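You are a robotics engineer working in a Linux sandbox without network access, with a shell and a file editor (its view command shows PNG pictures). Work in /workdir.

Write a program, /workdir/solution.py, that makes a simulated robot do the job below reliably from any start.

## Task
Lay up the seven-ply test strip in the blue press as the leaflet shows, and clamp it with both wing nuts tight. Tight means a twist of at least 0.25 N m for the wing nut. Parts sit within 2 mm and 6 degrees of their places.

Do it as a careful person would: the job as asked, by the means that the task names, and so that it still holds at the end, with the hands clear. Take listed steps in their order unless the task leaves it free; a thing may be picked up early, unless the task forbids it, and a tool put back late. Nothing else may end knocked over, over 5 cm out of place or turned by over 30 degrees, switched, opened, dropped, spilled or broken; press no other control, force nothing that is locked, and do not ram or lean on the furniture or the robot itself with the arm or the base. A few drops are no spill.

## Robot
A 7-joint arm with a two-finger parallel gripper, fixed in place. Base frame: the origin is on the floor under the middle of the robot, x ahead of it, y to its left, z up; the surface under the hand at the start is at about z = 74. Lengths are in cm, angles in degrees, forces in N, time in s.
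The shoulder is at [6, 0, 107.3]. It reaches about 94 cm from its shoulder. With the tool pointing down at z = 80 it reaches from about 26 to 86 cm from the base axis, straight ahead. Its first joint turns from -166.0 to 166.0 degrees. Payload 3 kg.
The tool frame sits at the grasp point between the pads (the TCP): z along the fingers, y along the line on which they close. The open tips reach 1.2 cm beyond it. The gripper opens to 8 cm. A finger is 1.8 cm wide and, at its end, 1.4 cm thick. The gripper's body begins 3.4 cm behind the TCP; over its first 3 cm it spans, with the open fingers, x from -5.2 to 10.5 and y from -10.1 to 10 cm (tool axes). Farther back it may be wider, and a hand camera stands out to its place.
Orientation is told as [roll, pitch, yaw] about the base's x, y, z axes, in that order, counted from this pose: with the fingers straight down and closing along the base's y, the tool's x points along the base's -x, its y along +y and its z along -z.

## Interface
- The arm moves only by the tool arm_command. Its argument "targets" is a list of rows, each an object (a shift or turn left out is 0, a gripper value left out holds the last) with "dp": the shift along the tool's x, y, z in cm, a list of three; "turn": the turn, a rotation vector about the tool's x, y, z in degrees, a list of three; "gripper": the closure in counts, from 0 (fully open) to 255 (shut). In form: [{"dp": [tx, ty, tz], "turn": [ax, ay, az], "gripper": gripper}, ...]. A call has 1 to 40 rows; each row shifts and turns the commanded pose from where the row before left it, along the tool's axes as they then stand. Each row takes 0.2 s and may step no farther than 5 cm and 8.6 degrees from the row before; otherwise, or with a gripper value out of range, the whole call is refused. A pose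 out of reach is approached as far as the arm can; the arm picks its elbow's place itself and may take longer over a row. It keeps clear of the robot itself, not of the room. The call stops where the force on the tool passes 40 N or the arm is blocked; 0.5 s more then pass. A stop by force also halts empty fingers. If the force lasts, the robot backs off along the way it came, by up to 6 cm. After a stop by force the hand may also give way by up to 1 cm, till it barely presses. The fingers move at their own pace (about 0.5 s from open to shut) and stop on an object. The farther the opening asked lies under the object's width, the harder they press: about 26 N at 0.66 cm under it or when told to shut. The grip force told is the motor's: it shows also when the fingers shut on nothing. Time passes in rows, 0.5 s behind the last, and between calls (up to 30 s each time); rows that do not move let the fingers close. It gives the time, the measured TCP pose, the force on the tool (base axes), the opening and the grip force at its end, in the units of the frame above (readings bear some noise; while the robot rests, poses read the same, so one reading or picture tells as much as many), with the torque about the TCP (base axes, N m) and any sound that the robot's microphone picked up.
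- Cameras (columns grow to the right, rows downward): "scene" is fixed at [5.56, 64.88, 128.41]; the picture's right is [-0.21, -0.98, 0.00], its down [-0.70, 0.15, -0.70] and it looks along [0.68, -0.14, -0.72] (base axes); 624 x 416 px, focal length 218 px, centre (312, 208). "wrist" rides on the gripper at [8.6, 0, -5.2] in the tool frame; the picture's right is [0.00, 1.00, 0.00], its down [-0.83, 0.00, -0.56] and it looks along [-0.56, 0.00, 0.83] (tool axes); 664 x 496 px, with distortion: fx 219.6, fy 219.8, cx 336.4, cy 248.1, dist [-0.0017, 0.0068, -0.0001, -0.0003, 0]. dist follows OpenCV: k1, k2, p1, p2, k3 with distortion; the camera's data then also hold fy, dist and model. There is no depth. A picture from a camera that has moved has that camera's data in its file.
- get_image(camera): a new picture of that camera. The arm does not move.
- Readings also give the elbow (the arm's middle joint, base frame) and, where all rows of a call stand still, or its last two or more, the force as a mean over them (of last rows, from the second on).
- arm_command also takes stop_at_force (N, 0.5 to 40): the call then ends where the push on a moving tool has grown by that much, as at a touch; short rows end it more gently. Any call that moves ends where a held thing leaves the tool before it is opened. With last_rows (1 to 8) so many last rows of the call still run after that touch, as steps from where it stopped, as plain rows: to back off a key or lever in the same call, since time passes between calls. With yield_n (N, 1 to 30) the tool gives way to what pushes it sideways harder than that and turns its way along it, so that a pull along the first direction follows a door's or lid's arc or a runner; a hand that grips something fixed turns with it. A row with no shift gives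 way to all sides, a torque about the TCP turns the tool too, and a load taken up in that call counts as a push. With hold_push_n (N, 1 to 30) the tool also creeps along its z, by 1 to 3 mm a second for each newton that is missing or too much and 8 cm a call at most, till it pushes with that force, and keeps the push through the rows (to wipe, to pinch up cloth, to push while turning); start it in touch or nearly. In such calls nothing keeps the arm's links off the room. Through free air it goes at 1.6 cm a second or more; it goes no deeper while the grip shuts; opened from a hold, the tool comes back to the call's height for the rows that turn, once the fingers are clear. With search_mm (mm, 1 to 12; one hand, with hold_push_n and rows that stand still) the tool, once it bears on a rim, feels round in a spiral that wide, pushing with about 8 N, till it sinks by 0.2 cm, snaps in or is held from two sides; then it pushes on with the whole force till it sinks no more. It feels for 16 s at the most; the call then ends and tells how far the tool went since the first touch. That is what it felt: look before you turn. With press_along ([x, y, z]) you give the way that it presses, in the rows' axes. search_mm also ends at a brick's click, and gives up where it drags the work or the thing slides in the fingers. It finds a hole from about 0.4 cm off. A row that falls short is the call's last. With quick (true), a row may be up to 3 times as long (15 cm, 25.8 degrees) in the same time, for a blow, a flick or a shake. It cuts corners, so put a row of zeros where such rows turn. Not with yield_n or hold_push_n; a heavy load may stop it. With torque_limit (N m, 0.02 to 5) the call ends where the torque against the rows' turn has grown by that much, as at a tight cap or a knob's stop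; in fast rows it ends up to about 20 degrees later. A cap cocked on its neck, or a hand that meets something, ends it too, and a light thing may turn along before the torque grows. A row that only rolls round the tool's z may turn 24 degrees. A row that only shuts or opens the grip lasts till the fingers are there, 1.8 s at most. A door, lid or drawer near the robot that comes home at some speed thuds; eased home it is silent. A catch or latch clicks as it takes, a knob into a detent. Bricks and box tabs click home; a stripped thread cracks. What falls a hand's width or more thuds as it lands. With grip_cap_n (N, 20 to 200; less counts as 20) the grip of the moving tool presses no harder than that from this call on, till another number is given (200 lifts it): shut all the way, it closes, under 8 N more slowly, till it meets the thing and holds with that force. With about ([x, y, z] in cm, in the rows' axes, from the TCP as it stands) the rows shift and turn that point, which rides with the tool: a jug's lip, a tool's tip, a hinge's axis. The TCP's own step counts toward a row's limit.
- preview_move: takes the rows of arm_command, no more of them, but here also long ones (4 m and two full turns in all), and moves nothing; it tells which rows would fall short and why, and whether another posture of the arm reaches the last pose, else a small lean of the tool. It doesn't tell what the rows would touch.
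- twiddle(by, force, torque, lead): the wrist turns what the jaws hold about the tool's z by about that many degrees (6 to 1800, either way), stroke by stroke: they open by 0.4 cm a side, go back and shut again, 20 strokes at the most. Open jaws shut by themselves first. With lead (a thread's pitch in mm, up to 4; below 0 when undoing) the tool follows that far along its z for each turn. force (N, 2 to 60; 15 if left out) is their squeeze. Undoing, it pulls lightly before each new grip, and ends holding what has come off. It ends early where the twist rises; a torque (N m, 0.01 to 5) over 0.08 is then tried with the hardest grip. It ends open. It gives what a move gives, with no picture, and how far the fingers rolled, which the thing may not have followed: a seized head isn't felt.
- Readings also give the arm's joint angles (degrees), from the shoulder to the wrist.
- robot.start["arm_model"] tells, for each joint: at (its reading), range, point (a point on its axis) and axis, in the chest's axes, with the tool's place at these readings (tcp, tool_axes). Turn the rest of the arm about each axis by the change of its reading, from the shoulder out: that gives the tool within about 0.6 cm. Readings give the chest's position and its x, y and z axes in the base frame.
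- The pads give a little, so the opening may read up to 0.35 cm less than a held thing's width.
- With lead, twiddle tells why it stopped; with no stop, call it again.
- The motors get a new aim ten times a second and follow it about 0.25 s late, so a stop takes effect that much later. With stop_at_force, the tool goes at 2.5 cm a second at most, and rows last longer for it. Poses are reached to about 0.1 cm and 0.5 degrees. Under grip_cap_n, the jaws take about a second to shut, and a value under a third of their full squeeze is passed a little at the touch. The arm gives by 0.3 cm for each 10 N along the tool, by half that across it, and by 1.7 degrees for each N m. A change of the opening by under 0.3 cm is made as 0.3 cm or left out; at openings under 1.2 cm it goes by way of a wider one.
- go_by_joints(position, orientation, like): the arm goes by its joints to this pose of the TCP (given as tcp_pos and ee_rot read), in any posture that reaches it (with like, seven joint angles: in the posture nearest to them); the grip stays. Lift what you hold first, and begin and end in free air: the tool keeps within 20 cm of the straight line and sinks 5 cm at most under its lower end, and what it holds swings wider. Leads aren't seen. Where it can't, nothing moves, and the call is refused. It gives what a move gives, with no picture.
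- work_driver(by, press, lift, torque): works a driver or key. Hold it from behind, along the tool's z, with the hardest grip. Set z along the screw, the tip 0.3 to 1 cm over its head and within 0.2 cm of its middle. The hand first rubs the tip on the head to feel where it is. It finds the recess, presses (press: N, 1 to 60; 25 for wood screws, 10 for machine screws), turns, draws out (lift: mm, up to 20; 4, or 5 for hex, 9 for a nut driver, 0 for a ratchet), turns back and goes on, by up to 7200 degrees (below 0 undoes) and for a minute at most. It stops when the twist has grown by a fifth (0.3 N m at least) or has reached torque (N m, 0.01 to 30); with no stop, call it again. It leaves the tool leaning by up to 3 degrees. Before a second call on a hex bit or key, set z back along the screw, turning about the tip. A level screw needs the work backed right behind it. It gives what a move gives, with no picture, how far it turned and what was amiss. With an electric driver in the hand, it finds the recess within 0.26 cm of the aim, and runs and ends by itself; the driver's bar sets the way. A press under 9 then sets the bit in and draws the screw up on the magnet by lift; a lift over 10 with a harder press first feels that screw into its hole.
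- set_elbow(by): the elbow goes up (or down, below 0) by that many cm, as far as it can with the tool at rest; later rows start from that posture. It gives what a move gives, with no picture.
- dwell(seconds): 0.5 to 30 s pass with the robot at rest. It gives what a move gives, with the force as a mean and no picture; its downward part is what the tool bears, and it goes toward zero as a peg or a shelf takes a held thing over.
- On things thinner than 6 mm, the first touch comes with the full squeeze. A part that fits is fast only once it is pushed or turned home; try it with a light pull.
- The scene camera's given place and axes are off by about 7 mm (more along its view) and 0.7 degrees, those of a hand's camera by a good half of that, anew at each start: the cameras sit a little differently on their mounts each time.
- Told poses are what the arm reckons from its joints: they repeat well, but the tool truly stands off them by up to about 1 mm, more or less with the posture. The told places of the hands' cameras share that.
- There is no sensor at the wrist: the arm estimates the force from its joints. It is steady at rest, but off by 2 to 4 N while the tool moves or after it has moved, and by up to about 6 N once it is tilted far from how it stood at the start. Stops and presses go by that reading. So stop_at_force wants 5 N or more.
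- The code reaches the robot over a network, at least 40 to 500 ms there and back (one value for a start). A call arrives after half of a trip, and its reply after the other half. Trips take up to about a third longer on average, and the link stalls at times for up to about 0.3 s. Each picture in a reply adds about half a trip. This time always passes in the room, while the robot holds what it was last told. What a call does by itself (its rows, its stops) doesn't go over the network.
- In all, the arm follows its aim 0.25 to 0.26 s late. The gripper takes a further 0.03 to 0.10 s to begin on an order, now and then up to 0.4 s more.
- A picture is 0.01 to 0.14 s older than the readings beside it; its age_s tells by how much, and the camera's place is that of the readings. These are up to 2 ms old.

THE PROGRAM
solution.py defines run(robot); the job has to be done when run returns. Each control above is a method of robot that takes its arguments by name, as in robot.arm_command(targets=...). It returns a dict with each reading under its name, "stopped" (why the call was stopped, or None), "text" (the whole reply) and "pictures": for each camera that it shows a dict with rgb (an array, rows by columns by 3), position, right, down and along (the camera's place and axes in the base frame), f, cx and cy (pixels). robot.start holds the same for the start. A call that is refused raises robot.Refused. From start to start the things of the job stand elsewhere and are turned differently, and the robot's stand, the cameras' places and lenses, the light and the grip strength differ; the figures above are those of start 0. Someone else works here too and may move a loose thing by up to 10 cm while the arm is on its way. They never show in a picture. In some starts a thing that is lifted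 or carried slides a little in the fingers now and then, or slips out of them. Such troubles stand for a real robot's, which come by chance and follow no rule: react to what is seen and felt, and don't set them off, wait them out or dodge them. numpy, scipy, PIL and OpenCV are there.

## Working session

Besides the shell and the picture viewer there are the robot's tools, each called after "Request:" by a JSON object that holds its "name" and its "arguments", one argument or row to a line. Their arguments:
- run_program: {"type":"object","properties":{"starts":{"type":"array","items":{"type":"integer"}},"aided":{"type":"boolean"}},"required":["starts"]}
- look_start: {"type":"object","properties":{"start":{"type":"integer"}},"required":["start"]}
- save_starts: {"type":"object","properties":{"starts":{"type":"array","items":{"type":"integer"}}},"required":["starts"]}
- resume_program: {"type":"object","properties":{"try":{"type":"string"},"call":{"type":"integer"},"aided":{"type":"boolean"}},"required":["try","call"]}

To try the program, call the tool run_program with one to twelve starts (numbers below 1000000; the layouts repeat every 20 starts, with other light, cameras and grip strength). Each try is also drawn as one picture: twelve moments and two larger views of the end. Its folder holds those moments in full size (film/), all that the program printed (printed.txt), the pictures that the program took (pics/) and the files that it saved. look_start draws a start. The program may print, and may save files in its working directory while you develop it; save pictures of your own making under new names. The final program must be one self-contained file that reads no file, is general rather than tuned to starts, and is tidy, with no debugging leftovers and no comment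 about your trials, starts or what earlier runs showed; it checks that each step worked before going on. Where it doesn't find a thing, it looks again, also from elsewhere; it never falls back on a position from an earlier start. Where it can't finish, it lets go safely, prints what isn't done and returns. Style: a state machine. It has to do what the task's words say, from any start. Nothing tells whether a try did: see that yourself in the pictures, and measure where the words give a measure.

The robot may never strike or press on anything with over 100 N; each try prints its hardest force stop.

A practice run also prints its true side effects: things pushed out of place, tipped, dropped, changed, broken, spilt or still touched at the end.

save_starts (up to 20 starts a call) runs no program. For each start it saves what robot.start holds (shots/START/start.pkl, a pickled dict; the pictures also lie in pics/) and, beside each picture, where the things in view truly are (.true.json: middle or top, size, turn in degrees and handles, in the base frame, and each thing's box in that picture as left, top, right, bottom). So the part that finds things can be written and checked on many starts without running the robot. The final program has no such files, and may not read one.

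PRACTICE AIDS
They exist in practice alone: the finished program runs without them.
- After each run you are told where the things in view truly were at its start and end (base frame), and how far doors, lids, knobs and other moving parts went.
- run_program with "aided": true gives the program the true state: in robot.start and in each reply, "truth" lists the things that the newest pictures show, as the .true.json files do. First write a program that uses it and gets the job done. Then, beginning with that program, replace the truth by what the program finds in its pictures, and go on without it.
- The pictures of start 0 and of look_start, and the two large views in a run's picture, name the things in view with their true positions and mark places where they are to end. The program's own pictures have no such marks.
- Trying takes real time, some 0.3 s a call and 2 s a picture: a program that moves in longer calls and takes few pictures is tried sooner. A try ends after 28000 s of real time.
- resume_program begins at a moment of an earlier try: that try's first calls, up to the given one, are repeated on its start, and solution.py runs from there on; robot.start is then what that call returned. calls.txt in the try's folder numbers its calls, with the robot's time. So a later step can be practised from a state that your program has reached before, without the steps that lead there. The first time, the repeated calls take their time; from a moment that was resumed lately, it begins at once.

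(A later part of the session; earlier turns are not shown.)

```bash
cd /workdir && cat src/f_job.py | head -420
```

```text
# ---------------------------------------------------------------- the job

SETBACKS, STROKES = 14, 70  # the most setbacks in one step, and the most strokes for both nuts
AWKWARD = 20  # a part whose best grip costs more than this is first slid to a better place
SURE = 0.78  # the score from which a find is noted at once
EMPTY = 0.12  # fingers that shut farther than this hold nothing
ENTRY = 0.4  # how far short of its place a crossband is lowered
TWIST, GIVE = 0.55, 1.7  # the twist that a nut is brought to (N m), and the wrist's give for each N m
# Fingers that stand FORK apart meet a nut's wings at CONTACT degrees from their line; a stroke begins PLAY before.
FORK, CONTACT, PLAY = 3.2, 32, 33


class Job:
    """The state machine: each state is a method that returns the next one."""

    def __init__(self, robot):
        self.robot, self.arm = robot, Arm(robot)
        self.bench = Bench(self.arm.shoulder)
        self.planner = Planner(self.arm, self.bench)
        self.steps, self.views = recipe(), []
        self.part = self.grip = self.goal = self.slide = None
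        self.holding = self.refuted = False
        self.leads, self.spoilt = [], []
        self.setbacks = self.refusals = self.firm = self.strokes = 0
        self.nut = None

    def run(self):
        state = self.survey
        state = self.__dict__.pop('resume', state)  #D
        while state:
            self.mark(state)  #D
            try:
                state = state()
            except (Trouble, ValueError, self.robot.Refused) as trouble:
                log('TROUBLE', trouble)  #D
                print('Setback: %s.' % trouble)
                self.setbacks += 1
                if state in (self.give_up, self.finish):
                    return
                state = self.recover if self.setbacks <= SETBACKS else self.give_up

    @property
    def step(self):
        return self.steps[min(len(self.bench.laid), len(self.steps) - 1)]

    @property
    def held(self):
        """The held part's pose in the tool frame."""
        return inv(self.grip.hold)

    @property
    def cruise(self):
        """The height at which the tool travels; the long beam may dip, so it is carried higher."""
        return CRUISE + 4 * (self.holding and self.part.kind is BEAM)

    @property
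    def butting(self):
        """The way in which the step's crossband is slid home."""
        return np.sign(self.step.x) * self.bench.press.pose[:3, 0]

    # -- getting about

    def reach(self, target):
        """Go to a pose through free air; tells whether there was a way."""
        goal = None if target is None else self.arm.solve(target)
        load = apply(self.held, np.vstack(solids(self.part.kind))) if self.holding else np.zeros((1, 3))
        obstacles = self.bench.obstacles(self.part if self.holding else None)
        way = goal is not None and self.planner.way(goal, obstacles, load)
        for joints in way or ():
            self.arm.swing(joints)
        return bool(way)

    def travel(self, target):
        if not self.reach(target):
            raise Trouble('there is no clear way')

    def rise(self):
        arm, height = self.arm, self.cruise
        if arm.aim[2, 3] < height - 0.5:
            high = arm.over(arm.aim, height)
            arm.move(hover(arm.aim, min(arm.aim[2, 3] + 1.2, height)),
                     hover(arm.aim, height) if high is None else high, step=2.2)

    def look_from(self, target):
        """A picture from this pose; none where the arm cannot go."""
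        arm, obstacles = self.arm, self.bench.obstacles()
        joints = arm.solve(target)
        clear = (joints is not None and obstacles.room(target, 8) > 1.5
                 and obstacles.gap(arm.forearm(joints), FOREARM) > 0.5)
        return [arm.look()] if clear and self.reach(target) else []

    def look_round(self, place, height):
        """Pictures of a place from several sides, leaning where it is far, near or hemmed in."""
        arm, views = self.arm, []
        azimuth = heading(place - arm.shoulder)
        for yaw in np.array((-80, 0, 80) if arm.joints[6] > -45 else (80, 0, -80)) + (0, 30, -30)[self.setbacks % 3]:
            for inward, lean in ((0, 0), (4, 10), (-6, -10), (9, 20), (-12, -15), (15, 25)):
                spot = shift(*place[:2], TABLE + height) @ turn(z=azimuth) @ shift(-inward) @ turn(y=-lean)
                seen = self.look_from(spot @ tool_turn(yaw=yaw))
                views += seen
                if seen:
                    break
        return views

    # -- states: finding out where things are

    def survey(self):
        """Sweep the bench from above until the press is found."""
        arm, bench = self.arm, self.bench
        arm.open_to(8)
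        sweep = (-35, -6, 23, 52, 80)
        for azimuths in (sweep[::-1] if arm.joints[0] > 23 else sweep, (105, 60, 15, -30, -60, -90)):
            for azimuth in azimuths:
                self.views += self.look_from(arm.polar(azimuth, 55, TABLE + 29) @ tool_turn(pitch=18))
            arm.eye.balance(self.views)
            found = bench.spot(self.views, [PRESS])
            if found:
                bench.press = press = found[0]
                if press.pose[:2, 1] @ (press.pose[:2, 3] - arm.shoulder[:2]) > 0:
                    press.pose = press.pose @ turn(z=180)
                bench.leaflet = spot_leaflet(self.views, press)
                bench.note(bench.spot(self.views, (FACE, CORE, BAND, PLATE, BEAM)), SURE)
                return self.calibrate
        raise Trouble('the press is not in sight')

    def calibrate(self):
        """Look at the press from all round, to learn both its place and the camera's true seat."""
        bench, press, close = self.bench, self.bench.press, []
        for x, y, height, pitch, yaw in ((-9, 0, 12, 0, 180), (7, 0, 17, 0, 180), (-9, -2, 19, 12, -90),
                                         (9, -2, 19, 12, -90), (0, 4, 13, -25, -90), (9, 0, 12, 0, 0),
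                                         (-7, 0, 17, 0, 0)):
            close += self.look_from(press.pose @ shift(x, y, height) @ tool_turn(0, pitch, yaw))
        marks = [press] + bench.waiting
        for thing in marks:
            thing.pose = level(thing.pose, TABLE + thing.kind.top)
        refine(marks, self.views + close, ON_BENCH, eye=self.arm.eye)
        log('seat', twist_of(self.arm.eye.seat), 'press', twist_of(press.pose), press.dbg)  #D
        bench.waiting = [thing for thing in bench.waiting if thing.confirmed]
        refine([press], close, ON_BENCH, (3, 2, 2))
        log('press', twist_of(press.pose), press.dbg)  #D
        if press.score < 0.5:
            raise Trouble('the press cannot be measured')
        press.pose = level(press.pose, TABLE + PRESS.top)
        self.views += close
        bench.leaflet = spot_leaflet(self.views, press) or bench.leaflet
        log('leaflet', bench.leaflet and (twist_of(inv(press.pose) @ bench.leaflet.pose), bench.leaflet.dbg))  #D
        return self.sound_bed

    def probe(self, tools):
        """Bring the shut fingers over the handiest of these poses in the press; gives that pose."""
        arm, obstacles = self.arm, self.bench.obstacles()
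        ways = [(abs(joints[6] - arm.joints[6]), tool) for tool in tools for joints in [arm.posture(tool, obstacles)]
                if joints is not None and obstacles.gap(apply(tool, BODY)) > 0.4]
        if not ways:
            raise Trouble('the press is out of reach')
        tool = min(ways, key=lambda way: way[0])[1]
        self.travel(arm.over(tool))
        if arm.opening > 0.1:
            arm.open_to(0)
        arm.move(hover(tool, self.bench.press.pose[2, 3] + GUIDE_TOP + 3.2))
        return tool

    def sound(self, x, height):
        """Touch what lies in the press; tells by how much it stands over this height."""
        arm = self.arm
        tool = self.probe([self.bench.press.pose @ shift(x, 0, height + 1.2) @ tool_turn(yaw=yaw) for yaw in (0, 180)])
        if arm.glide(shift(z=0.7) @ tool, step=0.4, stop_at_force=9):
            arm.glide(shift(z=-0.8) @ tool, step=0.06, stop_at_force=7)
        error = arm.tool[2, 3] - tool[2, 3]
        log('sound', round(error, 2))  #D
        self.rise()
        return error

    def sound_bed(self):
        """Touch the empty press bed to learn its height."""
        error = self.sound(0, 0)
        if abs(error) > 0.4:
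            raise Trouble('the press bed is not where it was seen')
        self.bench.press.pose = shift(z=error) @ self.bench.press.pose
        return self.gauge

    def gauge(self):
        """Touch the guides from between them, across the press and along it, to learn where its middle is."""
        arm, press = self.arm, self.bench.press
        for axis, place, play in ((1, (GUIDES_X[0], 0), 1.32), (0, (0, GUIDE_Y), 1.9)):
            tool = self.probe([press.pose @ turn(z=flip) @ shift(*place, 2.6) @ DOWN for flip in (0, 180)])
            way, touches = press.pose[:3, axis], []
            arm.lower(tool, 9)
            for side in (way, -way):
                arm.move(shift(*(side * (play - 0.6))) @ tool)
                arm.glide(shift(*(side * (play + 0.6))) @ tool, step=0.06, stop_at_force=7)
                touches.append((arm.tool - tool)[:3, 3] @ way)
            arm.move(tool)
            self.rise()
            log('gauge', axis, np.mean(touches).round(3), (np.ptp(touches) / 2).round(3))  #D
            if abs(np.ptp(touches) / 2 - play) < 0.12:
                press.pose = shift(*(np.mean(touches) * way)) @ press.pose
        return self.take_stock

    def scan(self, fallen):
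        """Look from more places while any part is missing; gives the finds, of which only the sure ones are noted."""
        arm, bench, finds = self.arm, self.bench, []
        middle = heading(bench.press.pose[:3, 3] - arm.shoulder)
        for azimuth, radius in ((32, 70), (48, 62), (-32, 70), (0, 62), (20, 38), (-20, 38), (65, 55), (-50, 55)):
            if bench.missing():
                place = arm.polar(middle + azimuth, radius, TABLE + 23)
                views = self.look_from(place @ tool_turn(pitch=12))
                if fallen:
                    views += self.look_from(place @ tool_turn(yaw=90))
                finds += bench.spot(views, bench.missing(), fallen=fallen)
                bench.note(finds, SURE)
                self.views += views
        return finds

    def take_stock(self):
        bench = self.bench
        finds = bench.spot(self.views, bench.missing())
        bench.note(finds, SURE)
        bench.note(finds + self.scan(fallen=False))
        bench.note(filter(bench.bears_washer, bench.spot(self.views, [BOARD])))
        bench.furnish()
        log('stock', [(t.kind.name[:5], t.middle.round(1).tolist()) for t in bench.waiting])  #D
        return self.choose

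    def search(self):
        """Look round the places where something went amiss, then all over, until no part is missing."""
        bench, finds = self.bench, []
        self.arm.open_to(8)
        for place in self.leads:
            views = self.look_round(place, 18)
            near = [thing for thing in bench.waiting if thing.kind is not BOARD and norm(thing.middle - place) < 16]
            doubtful = [thing for thing in near if not remeasure(thing, views, ON_BENCH).confirmed]
            bench.waiting = [thing for thing in bench.waiting if thing not in doubtful]
            if bench.missing():
                finds += bench.spot(views, bench.missing(), place, fallen=True)
                bench.note(finds, SURE)
            bench.waiting += [thing for thing in doubtful if thing is not self.part and thing.kind in bench.missing()]
            if not bench.missing():
                break
        self.leads = []
        if self.setbacks % 3:
            bench.note(finds)
        if self.step.kind in bench.missing():
            bench.note(finds + self.scan(fallen=True))
        return self.choose

    # -- states: taking a part

    def agenda(self):
        """The parts to deal with next: what fell into the press, nuts that the beam would hem in, the step's own."""
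        bench, kind = self.bench, self.step.kind
        parts = [thing for thing in bench.waiting if thing.astray and bench.in_press(thing)]
        if parts:
            return sorted(parts, key=lambda thing: -thing.middle[2])
        if kind is BEAM:
            parts = [thing for thing in bench.waiting if thing.kind is NUT and bench.from_studs(thing.middle) < 13
                      and not thing.shifted]
        return parts + sorted((thing for thing in bench.waiting if thing.kind is kind),
                              key=lambda thing: (not thing.astray, tilt(thing.pose) > 20, norm(thing.middle[:2])))

    def choose(self):
        """Pick the part to take next, and a grip for it."""
        if len(self.bench.laid) == len(self.steps):
            return self.tighten
        if self.setbacks > SETBACKS:
            return self.give_up
        if self.step.kind is NUT and STOP: return None  #D
        for self.part in self.agenda():
            if self.seated() and self.part.kind in (BEAM, WASHER, NUT):
                return self.tick_off
            if self.seated() and not self.refuted:
                return self.inspect
            if self.part.kind is NUT and not self.part.examined:
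                return self.examine
            self.grip, cost = self.planner.best_grip(self.part, self.step, self.spoilt)
            self.slide = self.planner.sliding(self.part, self.step, cost) if cost > AWKWARD + self.setbacks else None
            if self.slide is not None:
                return self.drag
            if self.grip:
                return self.approach
        raise Trouble('no %s can be taken' % self.step.kind.name)

    def drag(self):
        """Bear on the part with the shut fingers and slide it toward where it can be taken."""
        arm, part = self.arm, self.part
        tool = self.planner.pressing(part, self.slide)
        self.travel(arm.over(tool))
        arm.open_to(8)
        planned = part.pose
        self.locate([arm.look()], ON_BENCH, (8, 6, 4, 3, 2, 2))
        if differs(planned, part.pose, 0.5, 4):
            return self.choose
        arm.open_to(0)
        arm.move(shift(z=1.0) @ tool)
        arm.glide(shift(z=-0.5) @ tool, step=0.1, stop_at_force=7)
        arm.glide(shift(*self.slide) @ arm.aim, step=0.3, hold_push_n=8, press_along=(-arm.aim[2, :3]).tolist())
        self.leads = [part.middle + self.slide]
        self.bench.waiting.remove(part)
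        self.setbacks += 1
        self.rise()
        return self.search

    def examine(self):
        """Find out from close by how a nut lies."""
        self.arm.open_to(8)
        nut = fit_nut(self.look_round(self.part.middle, 12.5), self.part.middle)
        log('nut', twist_of(nut.pose), 'tilt', tilt(nut.pose), nut.middle, nut.score)  #D
        if not nut.confirmed:
            raise Trouble('the nut is not where it was')
        self.part.pose, self.part.examined = nut.pose, True
        return self.choose

    def approach(self):
        """Go over the part, and measure it from there and from closer by."""
        arm, part, planned = self.arm, self.part, self.part.pose
        self.travel(arm.over(part.pose @ self.grip.hold))
        arm.open_to(self.grip.opening)
        views = [arm.look()]
        self.locate(views, ON_BENCH * (1, 1, 5, 3, 3, 1), (8, 6, 4, 3, 2, 2))
        if differs(planned, part.pose, 0.8, 8):
            return self.choose
        arm.move(shift(z=3.5) @ part.pose @ self.grip.hold)
        self.locate(views + [arm.look()], ANYHOW, (5, 3, 2, 2))
        return self.grasp

    def locate(self, views, freedom, reaches):
        """Correct the part's pose from the pictures; one that lies nearly flat is taken to lie flat."""
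        part = self.part
        seen = remeasure(part, views, (0.15, 0.15, 0.15, 1, 1, 1) if part.kind is NUT else freedom, reaches)
        log('locate', twist_of(seen.pose), seen.score, getattr(seen, 'dbg', ''))  #D
        if not seen.confirmed and not (part.astray and seen.score > 0.5):
            raise Trouble('the %s is not where it was' % part.kind.name)
        part.pose = seen.pose
        if tilt(part.pose) < (8 if part.kind is NUT else 2):
            height, thickness = part.pose[2, 3], part.kind.size[2] * (part.kind is not NUT)
            usual = TABLE + thickness, self.bench.press.pose[2, 3] + self.step.base + thickness
            likeliest = usual[self.bench.in_press(part)]
            part.pose = level(part.pose, likeliest if abs(height - likeliest) < 0.2 else height)

    def grasp(self):
        arm, part = self.arm, self.part
        target = part.pose @ self.grip.hold
        floor = self.bench.press.pose[2, 3] - PRESS.top + 0.05
        target = hover(target, max(target[2, 3], floor + tip_depth(target, self.grip.opening)))
        self.spoilt.append(target)
        arm.lower(target, 9)
        if arm.tool[2, 3] > target[2, 3] + 0.2:
            raise Trouble('something is in the way of the fingers')
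        arm.open_to(0)
        if arm.opening < EMPTY or abs(arm.opening - self.grip.width + 0.12) > (0.8 if part.kind is NUT else 0.35):
            arm.open_to(self.grip.opening)
            raise Trouble('the grip missed the %s' % part.kind.name)
        held = inv(arm.tool) @ part.pose
        held[1, 3] = self.held[1, 3]
        self.grip = Grip(inv(held), self.grip.opening, arm.opening + 0.12)
        self.holding, self.refuted, self.refusals = True, False, 0
        self.rise()
        return self.carry

    def measure_held(self):
        """Check that the part is still held, and see how far it has slid between the pads."""
        arm, kind = self.arm, self.part.kind
        if arm.opening < EMPTY or abs(arm.opening - self.grip.width) > 0.6:
            raise Trouble('the %s has slipped' % kind.name)
        seen = fit_held(Thing(kind, arm.tool @ self.held), arm.look())
        change = twist_of(inv(arm.tool) @ seen.pose @ self.grip.hold)
        log('in hand', change, round(seen.score, 2), getattr(seen, 'dbg', ''))  #D
        if seen.confirmed:
            change[[1, 3, 5]] *= kind is NUT
            self.grip = self.grip._replace(hold=self.grip.hold @ inv(pose_of(change)))

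    def carry(self):
        """Bring the part over its seat, or over a place aside if it cannot be seated as it is held."""
        planner, part = self.planner, self.part
        if part.kind in (BEAM, NUT):
            self.measure_held()
        for _ in range(3):
            seat = planner.seating(part, self.step, self.grip) if self.refusals < 3 else None
            self.goal = planner.parking(part, self.grip, self.refusals // 2) if seat is None else seat
            if self.goal is None:
                raise Trouble('there is no place for the %s' % part.kind.name)
            hold = self.grip.hold
            self.travel(self.arm.over(self.goal @ hold, self.cruise))
            self.measure_held()
            if not differs(hold, self.grip.hold, 0.25, 8 if part.kind is NUT else 3):
                break
        if seat is None:
            return self.park
        return {BEAM: self.mount, WASHER: self.mount, NUT: self.start_thread}.get(part.kind, self.lay)

    # -- states: putting it down

    def park(self):
        arm, part = self.arm, self.part
        tool = letting_go(part.kind, self.goal, self.held)
        arm.move(shift(z=2) @ tool)
        arm.lower(shift(z=-0.35) @ tool, 7, steps=10)
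        part.pose, part.examined, part.shifted = arm.tool @ self.held, False, True
        self.setbacks += 1
        self.let_go()
        if part.kind is not NUT:
            part.pose = self.goal
        return self.choose

    def let_go(self):
        self.arm.open_to(self.grip.width + 1.0)
        self.holding = False
        self.rise()

    def lay(self):
        """Lower a ply or the plate between the guides and let it go just over the stack."""
        arm, step = self.arm, self.step
        tool = letting_go(step.kind, self.goal, self.held)
        if step.kind is BAND:
            tool = shift(*(-ENTRY * self.butting)) @ tool
            if step.x < 0:
                tool = hover(tool, max(tool[2, 3], (self.goal @ self.grip.hold)[2, 3] + BAND.size[2] + 0.15))
        above = shift(z=GUIDE_TOP + 0.5 - step.base) @ tool
        arm.move(above)
```

```bash
cd /workdir && sed -n 420,660p src/f_job.py; cat src/d_bench.py
```

```text
        arm.move(above)
        arm.settle(above, 0.06, 0.4 if step.kind is BAND else 0.15)
        arm.lower(tool, 12)
        log('let go', twist_of(inv(self.bench.press.pose) @ arm.tool @ self.held))  #D
        if arm.tool[2, 3] > tool[2, 3] + 0.2:
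            raise Trouble('the %s does not go in' % step.name)
        return self.butt if step.kind is BAND else self.release

    def butt(self):
        """Let a crossband down onto the stack and slide it up to the stop or its neighbour."""
        arm = self.arm
        if self.step.x < 0:
            arm.glide(shift(*(2 * ENTRY * self.butting)) @ arm.aim, step=0.1, stop_at_force=7)
            log('at stop', twist_of(inv(self.bench.press.pose) @ arm.tool @ self.held))  #D
        arm.open_to(self.grip.width + 0.4)
        self.holding = False
        low = squared(arm.aim)
        low = hover(low, self.goal[2, 3] - BAND.size[2] + 0.1 + tip_depth(low))
        if differs(arm.aim, low, 0.05, 1.0):
            arm.move(low)
        arm.open_to(0)
        if abs(arm.opening - self.grip.width) < 0.4:
            arm.glide(shift(*(2 * ENTRY * self.butting)) @ arm.aim, step=0.1, stop_at_force=8)
        log('butted', twist_of(inv(self.bench.press.pose) @ arm.tool @ self.held))  #D
        return self.release

    def over_stud(self):
        """Bring the part's hole onto the tip of the stud, feeling for it if need be; gives the final tool pose."""
        arm, step = self.arm, self.step
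        tool = letting_go(step.kind, self.goal, self.held)
        above = shift(z=STUD_TOP + 0.5 - step.base) @ self.goal @ self.grip.hold
        arm.move(above)
        arm.settle(above, 0.04, 0.12 if step.kind is BEAM else 1.0)
        return tool

    def mount(self):
        """Slide the beam or a washer down over the studs."""
        arm, tool = self.arm, self.over_stud()
        for _ in range(2):
            arm.glide(hover(arm.aim, tool[2, 3]), step=0.4, stop_at_force=9)
            if arm.tool[2, 3] > tool[2, 3] + 0.3:
                arm.feel()
        log('let go', twist_of(inv(self.bench.press.pose) @ arm.tool @ self.held))  #D
        if arm.tool[2, 3] > tool[2, 3] + 0.3:
            raise Trouble('the %s does not go over the stud' % self.step.name)
        return self.release

    def start_thread(self):
        """Set the nut on the stud's tip, turn it under a light push, and try it with a light pull."""
        arm, nut, stud = self.arm, self.part, self.planner.seat(self.step)
        self.over_stud()
        if arm.glide(shift(z=-1.3) @ arm.aim, step=0.1, stop_at_force=7):
            raise Trouble('the nut has missed the stud')
        log('touch', twist_of(inv(stud) @ arm.tool @ self.held))  #D
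        if self.refusals:
            arm.feel()
        arm.glide(*(screwed(arm.aim, stud, angle) for angle in np.arange(7.5, 271, 7.5)), hold_push_n=5)
        log('first', twist_of(inv(stud) @ arm.tool @ self.held))  #D
        yaw, height = heading((arm.tool @ self.held)[:3, 0]), arm.tool[2, 3]
        arm.glide(shift(z=0.7) @ arm.aim, step=0.07, stop_at_force=16)
        if arm.tool[2, 3] > height + 0.4 and arm.reply['wrist_force'][2] > -7:
            raise Trouble('the thread has not caught')
        log('pulled', twist_of(inv(stud) @ arm.tool @ self.held))  #D
        nut.pose = shift(*stud[:2, 3], self.bench.press.pose[2, 3] + STUD_TOP - 0.75 * PITCH) @ turn(z=yaw)
        self.let_go()
        return self.tick_off

    def release(self):
        self.part.pose, self.part.astray = self.goal, True
        self.let_go()
        return self.inspect

    def seated(self):
        """Whether the part looks to be in the step's place."""
        kind = self.step.kind
        if self.part.kind is not kind:
            return False
        offset = inv(self.planner.seat(self.step)) @ self.part.pose
        if kind is NUT:
            return self.part.examined and norm(offset[:2, 3]) < 0.3 and abs(offset[2, 3]) < 1.1 and tilt(offset) < 6
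        askew = 0 if kind is WASHER else abs((heading(offset[:3, 0]) + 90) % 180 - 90)
        heights = apply(offset, outline(kind)[0] * (1, 1, 0))[:, 2]
        return norm(offset[:2, 3]) < 0.5 and abs(heights).max() < 0.5 and askew < 3

    def inspect(self):
        """Look whether a part is on its stud, or feel whether it lies flat on the stack; a crossband at its joint."""
        step = self.step
        if step.kind in (BEAM, WASHER):
            seen = remeasure(self.part, [self.arm.look()], ON_BENCH * (0.2, 0.2, 3, 3, 3, 0.2), (5, 4, 3, 2, 2))
            log('placed', step.name, twist_of(inv(self.goal) @ seen.pose), seen.dbg)  #D
            self.part.pose = seen.pose
            self.refuted = seen.score < 0.5 or not self.seated()
        else:
            x = step.x + 2.3 * (step.kind is BAND and step.x < 1)
            self.refuted = abs(self.sound(x, step.base + step.kind.size[2])) > 0.17
        if self.refuted:
            raise Trouble('the %s does not lie right' % step.name)
        return self.tick_off

    def tick_off(self):
        self.bench.waiting.remove(self.part)
        self.part.examined = False
        if self.part.kind is not NUT:
            self.part.pose = self.planner.seat(self.step)
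        self.bench.laid.append(self.part)
        self.part, self.spoilt, self.setbacks, self.refuted = None, [], 0, False
        return self.choose

    # -- states: clamping

    def straddle(self, nut):
        """The pose in which the fingers stand beside a threaded nut's wings, and how far the wrist can turn on."""
        tools = [nut.pose @ shift(z=1.9) @ tool_turn(yaw=yaw + CONTACT + PLAY) for yaw in (90, 270)]
        ways = [(115 - joints[6], tool) for tool in tools
                for joints in [self.arm.posture(tool, self.bench.obstacles())] if joints is not None]
        if not ways:
            raise Trouble('a nut is out of reach')
        return max(ways, key=lambda way: way[0])

    def bears_twist(self, nut):
        """Push on by small steps; the twist shows both in the torque and in how far the wrist gives."""
        arm = self.arm
        for _ in range(8):
            arm.glide(screwed(arm.aim, nut.pose, 2.5))
            torque, give = arm.reply['wrist_torque'][2], twist_of(inv(arm.tool) @ arm.aim)[5]
            log('proof', torque, round(give / 1.7, 2))  #D
            nut.twist = (torque + give / GIVE) / 2
            if nut.twist > TWIST:
                return True
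        return False

    def drive(self, nut, angle, pace):
        """Turn a threaded nut with the fingers' sides; tells how far it went and whether it resisted."""
        arm = self.arm
        self.travel(arm.over(self.straddle(nut)[1]))
        if abs(arm.opening - FORK) > 0.2:
            arm.open_to(FORK)
        if not nut.examined:
            seen = remeasure(nut, [arm.look()], (0.05, 0.05, 0.1, 0.5, 0.5, 15))
            log('threaded', twist_of(inv(nut.pose) @ seen.pose), seen.score)  #D
            if seen.confirmed:
                nut.pose = nut.pose @ turn(z=twist_of(inv(nut.pose) @ seen.pose)[5])
        room, tool = self.straddle(nut)
        if differs(arm.aim, arm.over(tool), 0.5, 20):
            self.travel(arm.over(tool))
        nut.examined = arm.glide(hover(tool, tool[2, 3] + 2.2), tool, step=1.0, stop_at_force=12)
        if not nut.examined:
            raise Trouble('the fingers have landed on a wing')
        sweep = min(angle + PLAY, room)
        stops = [screwed(tool, nut.pose, sweep * share) for share in (0.5, 1)]
        resisted = not arm.glide(*stops, swing=pace, torque_limit=TWIST + 0.1) and self.bears_twist(nut)
        turned = max(0, (heading(tool[:3, 0]) - heading(arm.tool[:3, 0]) + 30) % 360 - 30 - PLAY)
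        nut.pose = screwed(nut.pose, nut.pose, turned)
        log('stroke', round(turned), arm.reply['wrist_torque'][2], resisted, nut.pose[2, 3] - self.bench.press.pose[2, 3])  #D
        eased = arm.aim @ turn(z=-12)
        arm.move(eased, hover(eased, CRUISE))
        return turned, resisted

    def tighten(self):
        """Bring the two nuts down by turns, so that the beam stays level, until neither will go farther."""
        nuts = self.bench.laid[-2:]
        nut = self.nut = nuts[self.nut is nuts[0]]
        height = nut.pose[2, 3] - self.planner.seat(self.step)[2, 3]
        self.strokes += 1
        if self.strokes > STROKES:
            return self.give_up
        if height < -0.6:
            return self.lose_nut
        turned, resisted = self.drive(nut, 180, 8) if height > 0.2 else self.drive(nut, 110, 3.6)
        if resisted and height > 0.5:
            raise Trouble('a nut jams on its stud')
        self.firm = self.firm + 1 if resisted and turned < 20 else 0
        if self.firm < 2:
            return self.tighten
        print('Done: the strip is clamped, with twists of %.2f and %.2f N m.' % (nuts[0].twist, nuts[1].twist))
        return self.finish

    def lose_nut(self):
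        """A nut that turns without end is not on its stud: its step is to be done again."""
        place = self.bench.laid.index(self.nut)
        self.steps.append(self.steps.pop(place))
        self.leads, self.strokes = [self.bench.laid.pop(place).middle], 0
        return self.search

    # -- states: setbacks and the end

    def recover(self):
        """Draw back; go on with a part that is still held, else look for it."""
        arm, part = self.arm, self.part
        if not self.bench.homes:
            self.bench, self.views = Bench(arm.shoulder), []
            self.planner.bench = self.bench
            return self.survey
        arm.read(self.robot.dwell(seconds=0.5))
        if self.holding and arm.opening > EMPTY:
            self.grip = self.grip._replace(width=arm.opening + 0.12)
            self.refusals += 1
            self.rise()
            return self.carry
        if self.holding:
            here, there = arm.tool[:3, 3], part.middle
            way = norm(here[:2] - there[:2])
            self.leads = list(np.linspace(here, there, int(way / 18) + 1 + (way > 8)))
        elif part:
            self.leads = [part.middle]
        self.holding = False
        if part in self.bench.waiting:
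            self.bench.waiting.remove(part)
        self.rise()
        return self.search

    def give_up(self):
        """Tell what is left to do, and put down what is held."""
        arm, left = self.arm, [step.name for step in self.steps[len(self.bench.laid):]]
        print('Not done: %s.' % ', '.join(left + ['tightening the nuts']))
        if self.holding:
            with suppress(Trouble, self.robot.Refused):
                self.rise()
                goal = self.planner.parking(self.part, self.grip)
                self.travel(None if goal is None else arm.over(goal @ self.grip.hold, self.cruise))
            for height in np.linspace(arm.aim[2, 3], TABLE + 1.2, 6)[1:]:
                if not arm.glide(hover(arm.aim, height), step=0.2, stop_at_force=8):
                    break
            self.let_go()
        return self.finish

    def finish(self):
        """Take the hand well clear of the work."""
        arm = self.arm
        self.rise()
        arm.open_to(8)
        arm.move(shift(z=8) @ arm.aim)
        return None


def run(robot):
    Job(robot).run()

# ---------------------------------------------------------------- the bench as it is known

class Bench:
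    """The press, the leaflet, the parts that wait or are laid, and the racks under them."""

    def __init__(self, shoulder):
        self.shoulder = shoulder
        self.press = self.leaflet = None
        self.waiting, self.laid, self.homes, self.racks = [], [], [], []

    def furnish(self):
        """Note where each part was found, and the racks that the plies and the washers lie on."""
        self.homes = [Thing(thing.kind, thing.pose) for thing in self.waiting if thing.kind is not NUT]
        raised = [home for home in self.homes if home.pose[2, 3] > TABLE + 1.5]
        for kinds in ((FACE, CORE), (BAND,)):
            plies = [home for home in raised if home.kind in kinds]
            if plies:
                middle, (length, width), angle = cv2.minAreaRect(self.footprint(plies))
                self.racks.append(post(shift(*middle, TABLE + 0.8) @ turn(z=angle), length + 1.2, width + 1.2))
                self.racks += [post(level(ply.pose, TABLE + 1.7), ply.kind.size[0] + 1.6, 3.3) for ply in plies]
        washers = [home.middle for home in raised if home.kind is WASHER]
        for middle in washers:
            block = shift(*middle[:2], TABLE + 1.55) @ turn(z=heading(washers[0] - washers[-1]))
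            self.racks.append(post(block, 1.6 if len(washers) > 1 else 4.8, 4.8))

    @staticmethod
    def footprint(things):
        return np.vstack([apply(thing.pose, outline(thing.kind)[0]) for thing in things])[:, :2].astype(np.float32)

    def obstacles(self, without=None):
        boxes = list(self.racks)
        if self.press:
            press = self.press.pose
            boxes.append(post(press, *PRESS.size[:2]))
            for x, y in product((-1, 1), repeat=2):
                boxes += [post(press @ shift(x * along, y * GUIDE_Y), 1.4, 0.85, GUIDE_TOP) for along in GUIDES_X]
                boxes.append(post(press @ shift(x * 16.9, y * 3.5), 1.3, 1.3, 0.4))
            for x in (-1, 1):
                boxes.append(post(press @ shift(x * 10.98), 0.8, 2.7, GUIDE_TOP))
                boxes.append(post(press @ shift(x * STUD_X), 1.1, 1.1, STUD_TOP))
        if self.leaflet:
            boxes.append((self.leaflet.pose @ shift(z=-8), np.array(LEAFLET.size) / 2 + (0.3, 0.5, 8)))
        for thing in self.waiting + self.laid:
            if thing is without:
                continue
            if thing.kind is NUT:
                boxes.append((thing.pose @ shift(z=1.3), np.array(NUT.size) / 2))
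            else:
                boxes.append(post(thing.pose, *thing.kind.size[:2]))
        return Obstacles(boxes)

    def from_studs(self, place):
        """The level distance of a place from the line between the studs."""
        x, y, _ = apply(inv(self.press.pose), place)
        return np.hypot(max(abs(x) - STUD_X, 0), y)

    def in_press(self, thing):
        points = apply(inv(self.press.pose) @ thing.pose, np.vstack(solids(thing.kind)))
        return bool(((abs(points[:, 0]) < 16.3) & (abs(points[:, 1]) < 4.2)).any())

    def free_places(self, without):
        """Places on the bare bench among the racks, away from the press, the roomiest first."""
        hull = cv2.convexHull(self.footprint([home for home in self.homes if home.kind is not WASHER] + [self.press]))
        places = apply(self.press.pose, lattice(np.arange(-40, 41, 2), np.arange(0, 33, 2), [-PRESS.top]))
        places = places[[cv2.pointPolygonTest(hull, tuple(place[:2]), True) > 2.0 and self.from_studs(place) > 10
                         for place in places]]
        rooms = self.obstacles(without).distances(places + (0, 0, 0.5), 9.0)
        radii = norm(places[:, :2] - self.shoulder[:2], axis=1)
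        chosen = []
        for k in np.argsort(0.4 * np.maximum(abs(radii - 52) - 16, 0) - rooms):
            if rooms[k] > 3.5 and all(norm(places[k] - other) > 3.5 for other in chosen):
                chosen.append(places[k])
        return chosen[:12]

    def on_leaflet(self, view, thing):
        """Whether the line of sight to the thing ends on the leaflet, which shows the parts too."""
        if not self.leaflet:
            return False
        face = inv(self.leaflet.pose)
        camera, place = apply(face, view.pose[:3, 3]), apply(face, thing.pose[:3, 3])
        crossing = camera + (place - camera) * camera[2] / (camera[2] - place[2] + 1e-9)
        return place[2] < 0.5 and (abs(crossing[:2]) < np.array(LEAFLET.size[:2]) / 2 + 0.5).all()

    def echo(self, view, thing):
        """Whether the line of sight to a nut or a washer passes through one that is known."""
        sight = thing.pose[:3, 3] - view.pose[:3, 3]
        return any(norm(np.cross(other.middle - view.pose[:3, 3], sight)) < 1.8 * norm(sight)
                   for other in self.waiting + self.laid if other.kind is thing.kind and other.kind not in BLOCKS)

    def known(self, thing, fallen):
        """Whether a find is one of the things already noted."""
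        near = 1.5 if fallen else thing.kind.size[1] * 0.8
        return any(other.kind is thing.kind and norm((other.middle - thing.middle) * (1, 1, 0.7)) < near
                   for other in self.waiting + self.laid)

    def glimpse(self, views, kinds, middle, fallen):
        """Rough finds of these kinds, best first; fallen things may lie at any height."""
        wanted = [(kind, top) for kind in kinds
                  for top in (min(kind.top, kind.size[2]) + np.arange(0, 8.1, 1.6) if fallen else [kind.top])]
        blocks = [pair for pair in wanted if pair[0] in BLOCKS]
        rough = []
        for view in views:
            area = (view.tool[:2, 3], 38) if middle is None else (middle, 24)
            seen = spot_blocks(view, blocks, *area, 0.2 if fallen else 0.33) if blocks else []
            for kind, top in wanted:
                if kind not in BLOCKS:
                    seen += (spot_nuts if kind is NUT else spot_washers)(view, top, *area)
            rough += [thing for thing in seen if not self.on_leaflet(view, thing) and not self.echo(view, thing)
                      and 18 < apart(thing.pose, shift(*self.shoulder)) < 95]
        return sorted(rough, key=lambda thing: -thing.score)

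    def spot(self, views, kinds, middle=None, fallen=False):
        """The things of these kinds that the pictures show and that are not yet known, best first."""
        rough, found = self.glimpse(views, kinds, middle, fallen), []
        for kind in kinds:
            distinct, gap = [], 1.5 if fallen else min(kind.size[0] * 0.7, 4.5)
            for thing in rough:
                if (thing.kind is kind and not self.known(thing, fallen)
                        and all(norm(thing.pose[:3, 3] - other.pose[:3, 3]) > gap for other in distinct)):
                    distinct.append(thing)
            for guess in distinct[:8 if fallen else kind.count + 2]:
                place = guess.pose[:3, 3]
                if kind is NUT:
                    nearest = sorted(views, key=lambda view: norm(view.pose[:3, 3] - place))
                    thing = fit_nut([view for view in nearest if view.sees(place[None])[0]][:3], place)
                    thing.score -= max(0, abs(thing.middle[2] - TABLE - 1.4) - (9 if fallen else 1.5))
                elif fallen:
                    thing = fit_fallen(guess, views)
                    thing.score = (3 * thing.score + thing.weakest) / 4
                else:
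                    thing = remeasure(guess, views, ON_BENCH * (1, 1, 10, 1, 1, 1))
                    thing.score = (thing.score + guess.score) / 2
                thing.astray = fallen
                log('spot', kind.name, '%.2f %.2f' % (guess.score, thing.score), twist_of(thing.pose))  #D
                if thing.score > (0.5 if kind in (PRESS, BOARD) else 0.62) and self.rests(thing):
                    found.append(thing)
        return sorted(found, key=lambda thing: -thing.score)

    def rests(self, thing):
        """Whether a find is neither sunk in the bench nor, if it is taken to have fallen, afloat in the air."""
        gap = self.obstacles().gap(apply(thing.pose, np.vstack(solids(thing.kind)))) if thing.astray else 0
        return thing.middle[2] > TABLE - 0.2 and gap < 2.0

    def note(self, found, least=0.0):
        """Add what is new among the finds to the things that wait, the surest first."""
        for thing in sorted(found, key=lambda thing: -thing.score):
            count = sum(other.kind is thing.kind for other in self.waiting + self.laid)
            if (count < thing.kind.count and thing.score > least and not self.known(thing, thing.astray)
                    and (thing.astray or self.from_studs(thing.middle) > 4.5)):
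                self.waiting.append(thing)

    def bears_washer(self, board):
        return any((abs(apply(inv(board.pose), thing.middle)[:2]) < (13, 1.5)).all()
                   for thing in self.waiting if thing.kind is WASHER)

    def missing(self):
        known = [thing.kind for thing in self.waiting + self.laid]
        return [kind for kind in (FACE, CORE, BAND, PLATE, BEAM, WASHER, NUT) if known.count(kind) < kind.count]
```

```bash
cd /workdir && cat swingj.py; cat parks.py; cat src/z_debug.py; sed -n 1,80p dv.py; ls runs | tail -40
```

```text
from dv import *
class R0: start=pickle.load(open('/workdir/shots/0/start.pkl','rb'))
a=Arm(R0)
def sig(j):
    tool,p,ax=a.forward(j); Jm=np.vstack([np.cross(ax,tool[:3,3]-p).T,30*ax.T])
    return np.linalg.svd(Jm)[1][-1],np.linalg.svd(Jm[:,[0,1,3,4,5,6]])[1][-1]
rows=[]
for d in sorted(glob.glob('runs/0[3-9][0-9]_start*')):
    try: R=Run(d[5:])
    except Exception: continue
    for i,x in enumerate(R.S[:-1]):
        if x[1] not in ('grasp','park'): continue
        s,aa,_=R.state(x[0],x[1]); nx=R.S[i+1]; s2,a2,_=R.state(nx[0],nx[1])
        T=s['part'].pose@s['grip'].hold if x[1]=='grasp' else letting_go(s['part'].kind,s['goal'],inv(s['grip'].hold))
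        lo=a.solve(T); H=a.over(T)
        if lo is None or H is None: continue
        hi=a.solve(H); rows.append((max(abs(a2['joints'][2]),abs(aa['joints'][2])),d[5:],x[0],x[1],s['part'].kind.name[:5],lo,hi,a2['joints'],sig(lo),sig(hi)))
pickle.dump(rows,open('swing.pkl','wb'))
print(len(rows),np.percentile([r[0] for r in rows],[50,75,90,95,99]))
np.set_printoptions(precision=0)
for r in sorted(rows,key=lambda r:-r[0])[:14]: print(r[1][:3]+r[1][9:],*r[2:5],'lo',r[5][[1,3,4,5]],'hi',r[6][[1,3,4,5]],'got',r[7][1:6],'%.1f/%.1f %.1f/%.1f'%(r[8]+r[9]))
print()
for r in sorted(rows,key=lambda r:min(r[5][5],r[6][5]))[:14]: print(r[1][:3]+r[1][9:],*r[2:5],'lo',r[5][[1,3,4,5]],'hi',r[6][[1,3,4,5]],'got',r[7][1:6],'%.1f/%.1f %.1f/%.1f'%(r[8]+r[9]))
from dv import *
import collections
rows=[]
for d in sorted(glob.glob('runs/0[2-9][0-9]_start*')):
    if int(d[5:8])<int(sys.argv[1]): continue
    try: R=Run(d[5:])
    except Exception as e: continue
    L=open(d+'/log.txt').read().split('\n')
    for i,l in enumerate(L):
        if not l.startswith('== park'): continue
        n=int(l.split('call ')[1].split()[0]); s=R.state(n,'park')[0]
        if s['part'].kind is not NUT: continue
        calls=[x for x in L[i+1:i+6] if ' arm t=' in x]
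        nxt=next((x for x in L[i:] if x.startswith('  nut [')),None)
        if nxt is None or len(calls)<2: continue
        t=float(nxt.split('tilt')[1].split()[0]); z=json.loads(calls[1].split('p=')[1].split(' r=')[0])[2]
        tool=letting_go(NUT,s['goal'],inv(s['grip'].hold)); sole=(apply(shift(z=z-tool[2,3])@tool@inv(s['grip'].hold),np.vstack(solids(NUT)))[:,2].min()-TABLE)
        rows.append((round(tilt(s['goal'])),round(tilt(s['part'].pose)),round(tilt(tool@DOWN)),round(s['grip'].width,1),'S' if 'STOP' in calls[1] else '-',round(float(sole),2),round(t)))
for g,name in (((0,30),'up'),((80,100),'flat'),((100,180),'as is')):
    r=[x for x in rows if g[0]<=x[0]<g[1]]
    print(name,len(r),collections.Counter((x[4],'up' if x[6]<20 else 'flat' if x[6]<105 else 'lean') for x in r))
    if name=='flat':
        for key in sorted(set((x[3]>4,x[1]>105) for x in r)):
            print('  tips' if key[0] else '  other','from lean' if key[1] else 'from flat',' '.join('%s%.2f/%d>%s'%(x[4],x[5],x[2],'ok' if x[6]<105 else 'TOPPLE') for x in r if (x[3]>4,x[1]>105)==key))
    else: print('  bad',[x for x in r if (x[6]>20)==(name=='up')][:12])


# ---- development harness
import pickle as _pk, base64 as _b64, zlib as _zl, traceback as _tb, time as _tm
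np.set_printoptions(precision=2, suppress=True, linewidth=200)
_LOG = []
def _w(*a):
    with open('log.txt', 'a') as f: print(*a, file=f)
class _Spy:
    def __init__(s, r): s.r, s.n, s.start, s.Refused, s.t = r, 0, r.start, r.Refused, 0
    def __getattr__(s, k):
        f = getattr(s.r, k)
        def g(**kw):
            try: o = f(**kw)
            except s.Refused as e:
                _w('   #%d %s REFUSED %s' % (s.n + 1, k, e)); raise
            s.n += 1
            if k == 'get_image': _w('   #%d pic' % s.n)
            elif 'tcp_pos' in o:
                s.t = o['time_s']
                _w('   #%d %s t=%.0f p=%s r=%s F=%s T=%s w=%.2f g=%.0f %s %s' % (s.n, k[:3], o['time_s'], o['tcp_pos'], o['ee_rot'], o['wrist_force'], o['wrist_torque'], o['gripper_width'], o['grasp_force'], ('STOP ' + str(o['stopped'])) if o['stopped'] else '',
                   ' | '.join(l for l in o['text'].split('\n') if l.split(':')[0] not in ('time_s', 'tcp_pos', 'ee_rot', 'wrist_force', 'wrist_torque', 'gripper_width', 'grasp_force', 'joint angles', 'elbow', 'chest position', 'chest axes'))))
            return o
        return g
def _save(self, state):
    d = {k: v for k, v in self.__dict__.items() if k not in ('robot', 'arm', 'views', 'planner')}
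    a = {k: v for k, v in self.arm.__dict__.items() if k not in ('robot', 'reply')}
    import io
    class P(_pk.Pickler):
        def persistent_id(s, o):
            for k, v in (globals().items() if isinstance(o, (Kind, type)) else ()):
                if o is v and k[0] != '_': return k
    b = io.BytesIO(); P(b).dump((d, a, state.__name__))
    _LOG.append((self.robot.n, state.__name__, len(self.bench.laid), b.getvalue()))
    _pk.dump(_LOG, open('states.pkl', 'wb'))
def _restore(job, blob):
    import io
    class U(_pk.Unpickler):
        def persistent_load(s, k): return globals()[k]
    d, a, name = U(io.BytesIO(blob)).load()
    job.__dict__.update(d); job.arm.__dict__.update(a); job.planner.bench = job.bench; return name
def _mark(self, state):
    _w('== %s [%d laid] after call %d t=%.0f cpu=%.0f' % (state.__name__, len(self.bench.laid), self.robot.n, self.robot.t, _tm.process_time()))
    _save(self, state)
Job.mark = _mark
def log(*a):
    _w(' ', *a)
    if a[0] == 'TROUBLE': _TR.append(str(a[1])[:60])
_TR = []
STOP = False
_look = Arm.look
def _look2(self):
    v = _look(self); _w('   view', self.robot.n, np.round(self.tool[:3].ravel(), 4).tolist(), self.opening); return v
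Arm.look = _look2
_RESUME = None
_EXTRA = None
def run(robot):
    spy = _Spy(robot)
    try:
        if _RESUME:
            spy.n = _RESUME[0]; spy.start = dict(robot.start)
            for k, v in _RESUME[2].items(): spy.start.setdefault(k, v)
        job = Job(spy)
        if _RESUME:
            name = _restore(job, _zl.decompress(_b64.b64decode(_RESUME[1])))
            if _EXTRA: _EXTRA(job)
            else: job.resume = getattr(job, name); job.run()
        else: job.run()
        print('laid', len(job.bench.laid), 't', spy.t, _TR)
    except Exception as e:
        _w(_tb.format_exc()); print('EXC', repr(e), 'laid', len(job.bench.laid), 't', spy.t)
import glob,json,pickle,sys,time,numpy as np,cv2
np.set_printoptions(precision=2,suppress=True,linewidth=170)
for _f in sorted(glob.glob('/workdir/src/[a-y]_*.py')): exec(compile(open(_f).read(),_f,'exec'))
log=print; STOP=STOP2=False
def shot(path):
    c=json.load(open(path+'.json')); c['rgb']=cv2.imread(path+'.png')[:,:,::-1].copy(); return c
def oldview(eye,path,op=8.0):
    c=shot(path); T=shift(*c['position']); T[:3,:3]=np.array([c['right'],c['down'],c['along']]).T
    M=shift(8.63,0,-5.13); a=np.radians(34.2); M[:3,:3]=np.array([[0,1,0],[-np.cos(a),0,-np.sin(a)],[-np.sin(a),0,np.cos(a)]]).T
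    return View(eye,c,T@inv(M),op)
def grid(ims,cols,name='v/m.png'):
    h=max(i.shape[0] for i in ims);w=max(i.shape[1] for i in ims)
    ims=[np.pad(i,((0,h-i.shape[0]+2),(0,w-i.shape[1]+2),(0,0))) for i in ims]
    while len(ims)%cols: ims.append(ims[0]*0)
    cv2.imwrite(name,np.vstack([np.hstack(ims[k:k+cols]) for k in range(0,len(ims),cols)]))
def draw(v,things,sc=1,crop=None,mask=True):
    im=v.rgb[:,:,::-1]*((0.6+0.4*v.clear[...,None]) if mask else 1); im=cv2.resize(np.clip(im,0,255).astype(np.uint8),None,fx=sc,fy=sc,interpolation=cv2.INTER_CUBIC)
    for t in things:
        if t.kind is NUT:
            for s in solids(NUT):
                cv2.polylines(im,[cv2.convexHull(np.round(((v.project(apply(t.pose,s))+.5)*sc-.5)*16).astype(np.int32))],True,(0,255,0),1,cv2.LINE_AA,4)
            continue
        P=outline(t.kind)[0] if t.kind is not LEAFLET else np.c_[np.linspace(-21,21,40),np.zeros((40,2))]
        for p in (v.project(apply(t.pose,P))+.5)*sc-.5:
            if abs(p).max()<5000: cv2.circle(im,(int(round(p[0])),int(round(p[1]))),0 if sc<2 else 1,(0,255,0),-1)
    if crop is not None: im=im[int(crop[1]*sc):int(crop[3]*sc),int(crop[0]*sc):int(crop[2]*sc)]
    return im
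import re,io
class Run:
    def __init__(s,name):
        s.dir=glob.glob('/workdir/runs/'+name)[0]; L=open(s.dir+'/log.txt').read().split('\n')
        V=[l.split(None,2)[1:] for l in L if l.startswith('   view')]; F=sorted(glob.glob(s.dir+'/pics/*wrist.png'))
        F=F[len(F)-len(V):]
        s.meta={int(v[0]):(f[:-4],np.vstack([np.reshape(json.loads(v[1].rsplit(' ',1)[0]),(3,4)),[0,0,0,1]]),float(v[1].rsplit(' ',1)[1])) for v,f in zip(V,F)}
        s.S=pickle.load(open(s.dir+'/states.pkl','rb')); s.eye=s.state(10**9)[1]['eye']
    def state(s,n,name=None):
        class U(pickle.Unpickler):
            def persistent_load(self,k): return globals()[k]
        return U(io.BytesIO([x for x in s.S if x[0]<=n and name in (None,x[1])][-1][3])).load()
    def job(s,n,name=None):
        d,a,nm=s.state(n,name)
        class R: start=pickle.load(open('/workdir/shots/0/start.pkl','rb')); Refused=KeyError
        j=Job(R); j.__dict__.update(d); j.arm.__dict__.update(a); j.planner.bench=j.bench; j.arm.eye=s.eye; return j
    def view(s,n):
        f,T,op=s.meta[n]; T[:3,:3]=Rotation.from_matrix(T[:3,:3]).as_matrix(); return View(s.eye,shot(f),T,op)
    def show(s,ns,things=(),cols=3,sc=1,crop=None):
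        ims=[]
        for n in ns:
            im=draw(s.view(n),things,sc,crop,False).copy(); cv2.putText(im,str(n),(4,18),0,.6,(0,255,0),2); ims.append(im)
        grid(ims,cols)
def pan(v,F,w,h,res=.04,gain=1.5,tick=1):
    gx,gy=np.meshgrid(np.arange(-w/2,w/2,res),np.arange(-h/2,h/2,res)); im=v.sample(v.rgb,v.project(apply(F,np.dstack([gx,gy,gx*0]))),cv2.INTER_CUBIC)
    im=np.clip(im*gain,0,255).astype(np.uint8)[:,:,::-1].copy()
    for x in range(-int(w/2),int(w/2)+1):
        for y in range(-int(h/2),int(h/2)+1):
            if x%tick==0 and y%tick==0: cv2.circle(im,(int(round((x+w/2)/res)),int(round((y+h/2)/res))),2 if x==0 or y==0 else 1,(0,255,0) if x%5==0 and y%5==0 else (0,0,255),-1)
    return im
038_start339
038_start343
038_start353
038_start365
038_start367
038_start372
039_start400
039_start401
039_start402
039_start403
039_start404
039_start405
039_start406
039_start407
039_start408
039_start409
040_start302
041_start302
042_start401
042_start403
042_start406
042_start410
042_start411
042_start412
042_start413
042_start414
042_start415
042_start416
043_start417
043_start418
043_start419
043_start420
043_start421
043_start422
043_start423
043_start424
043_start425
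043_start426
044_start421
045_start421
```

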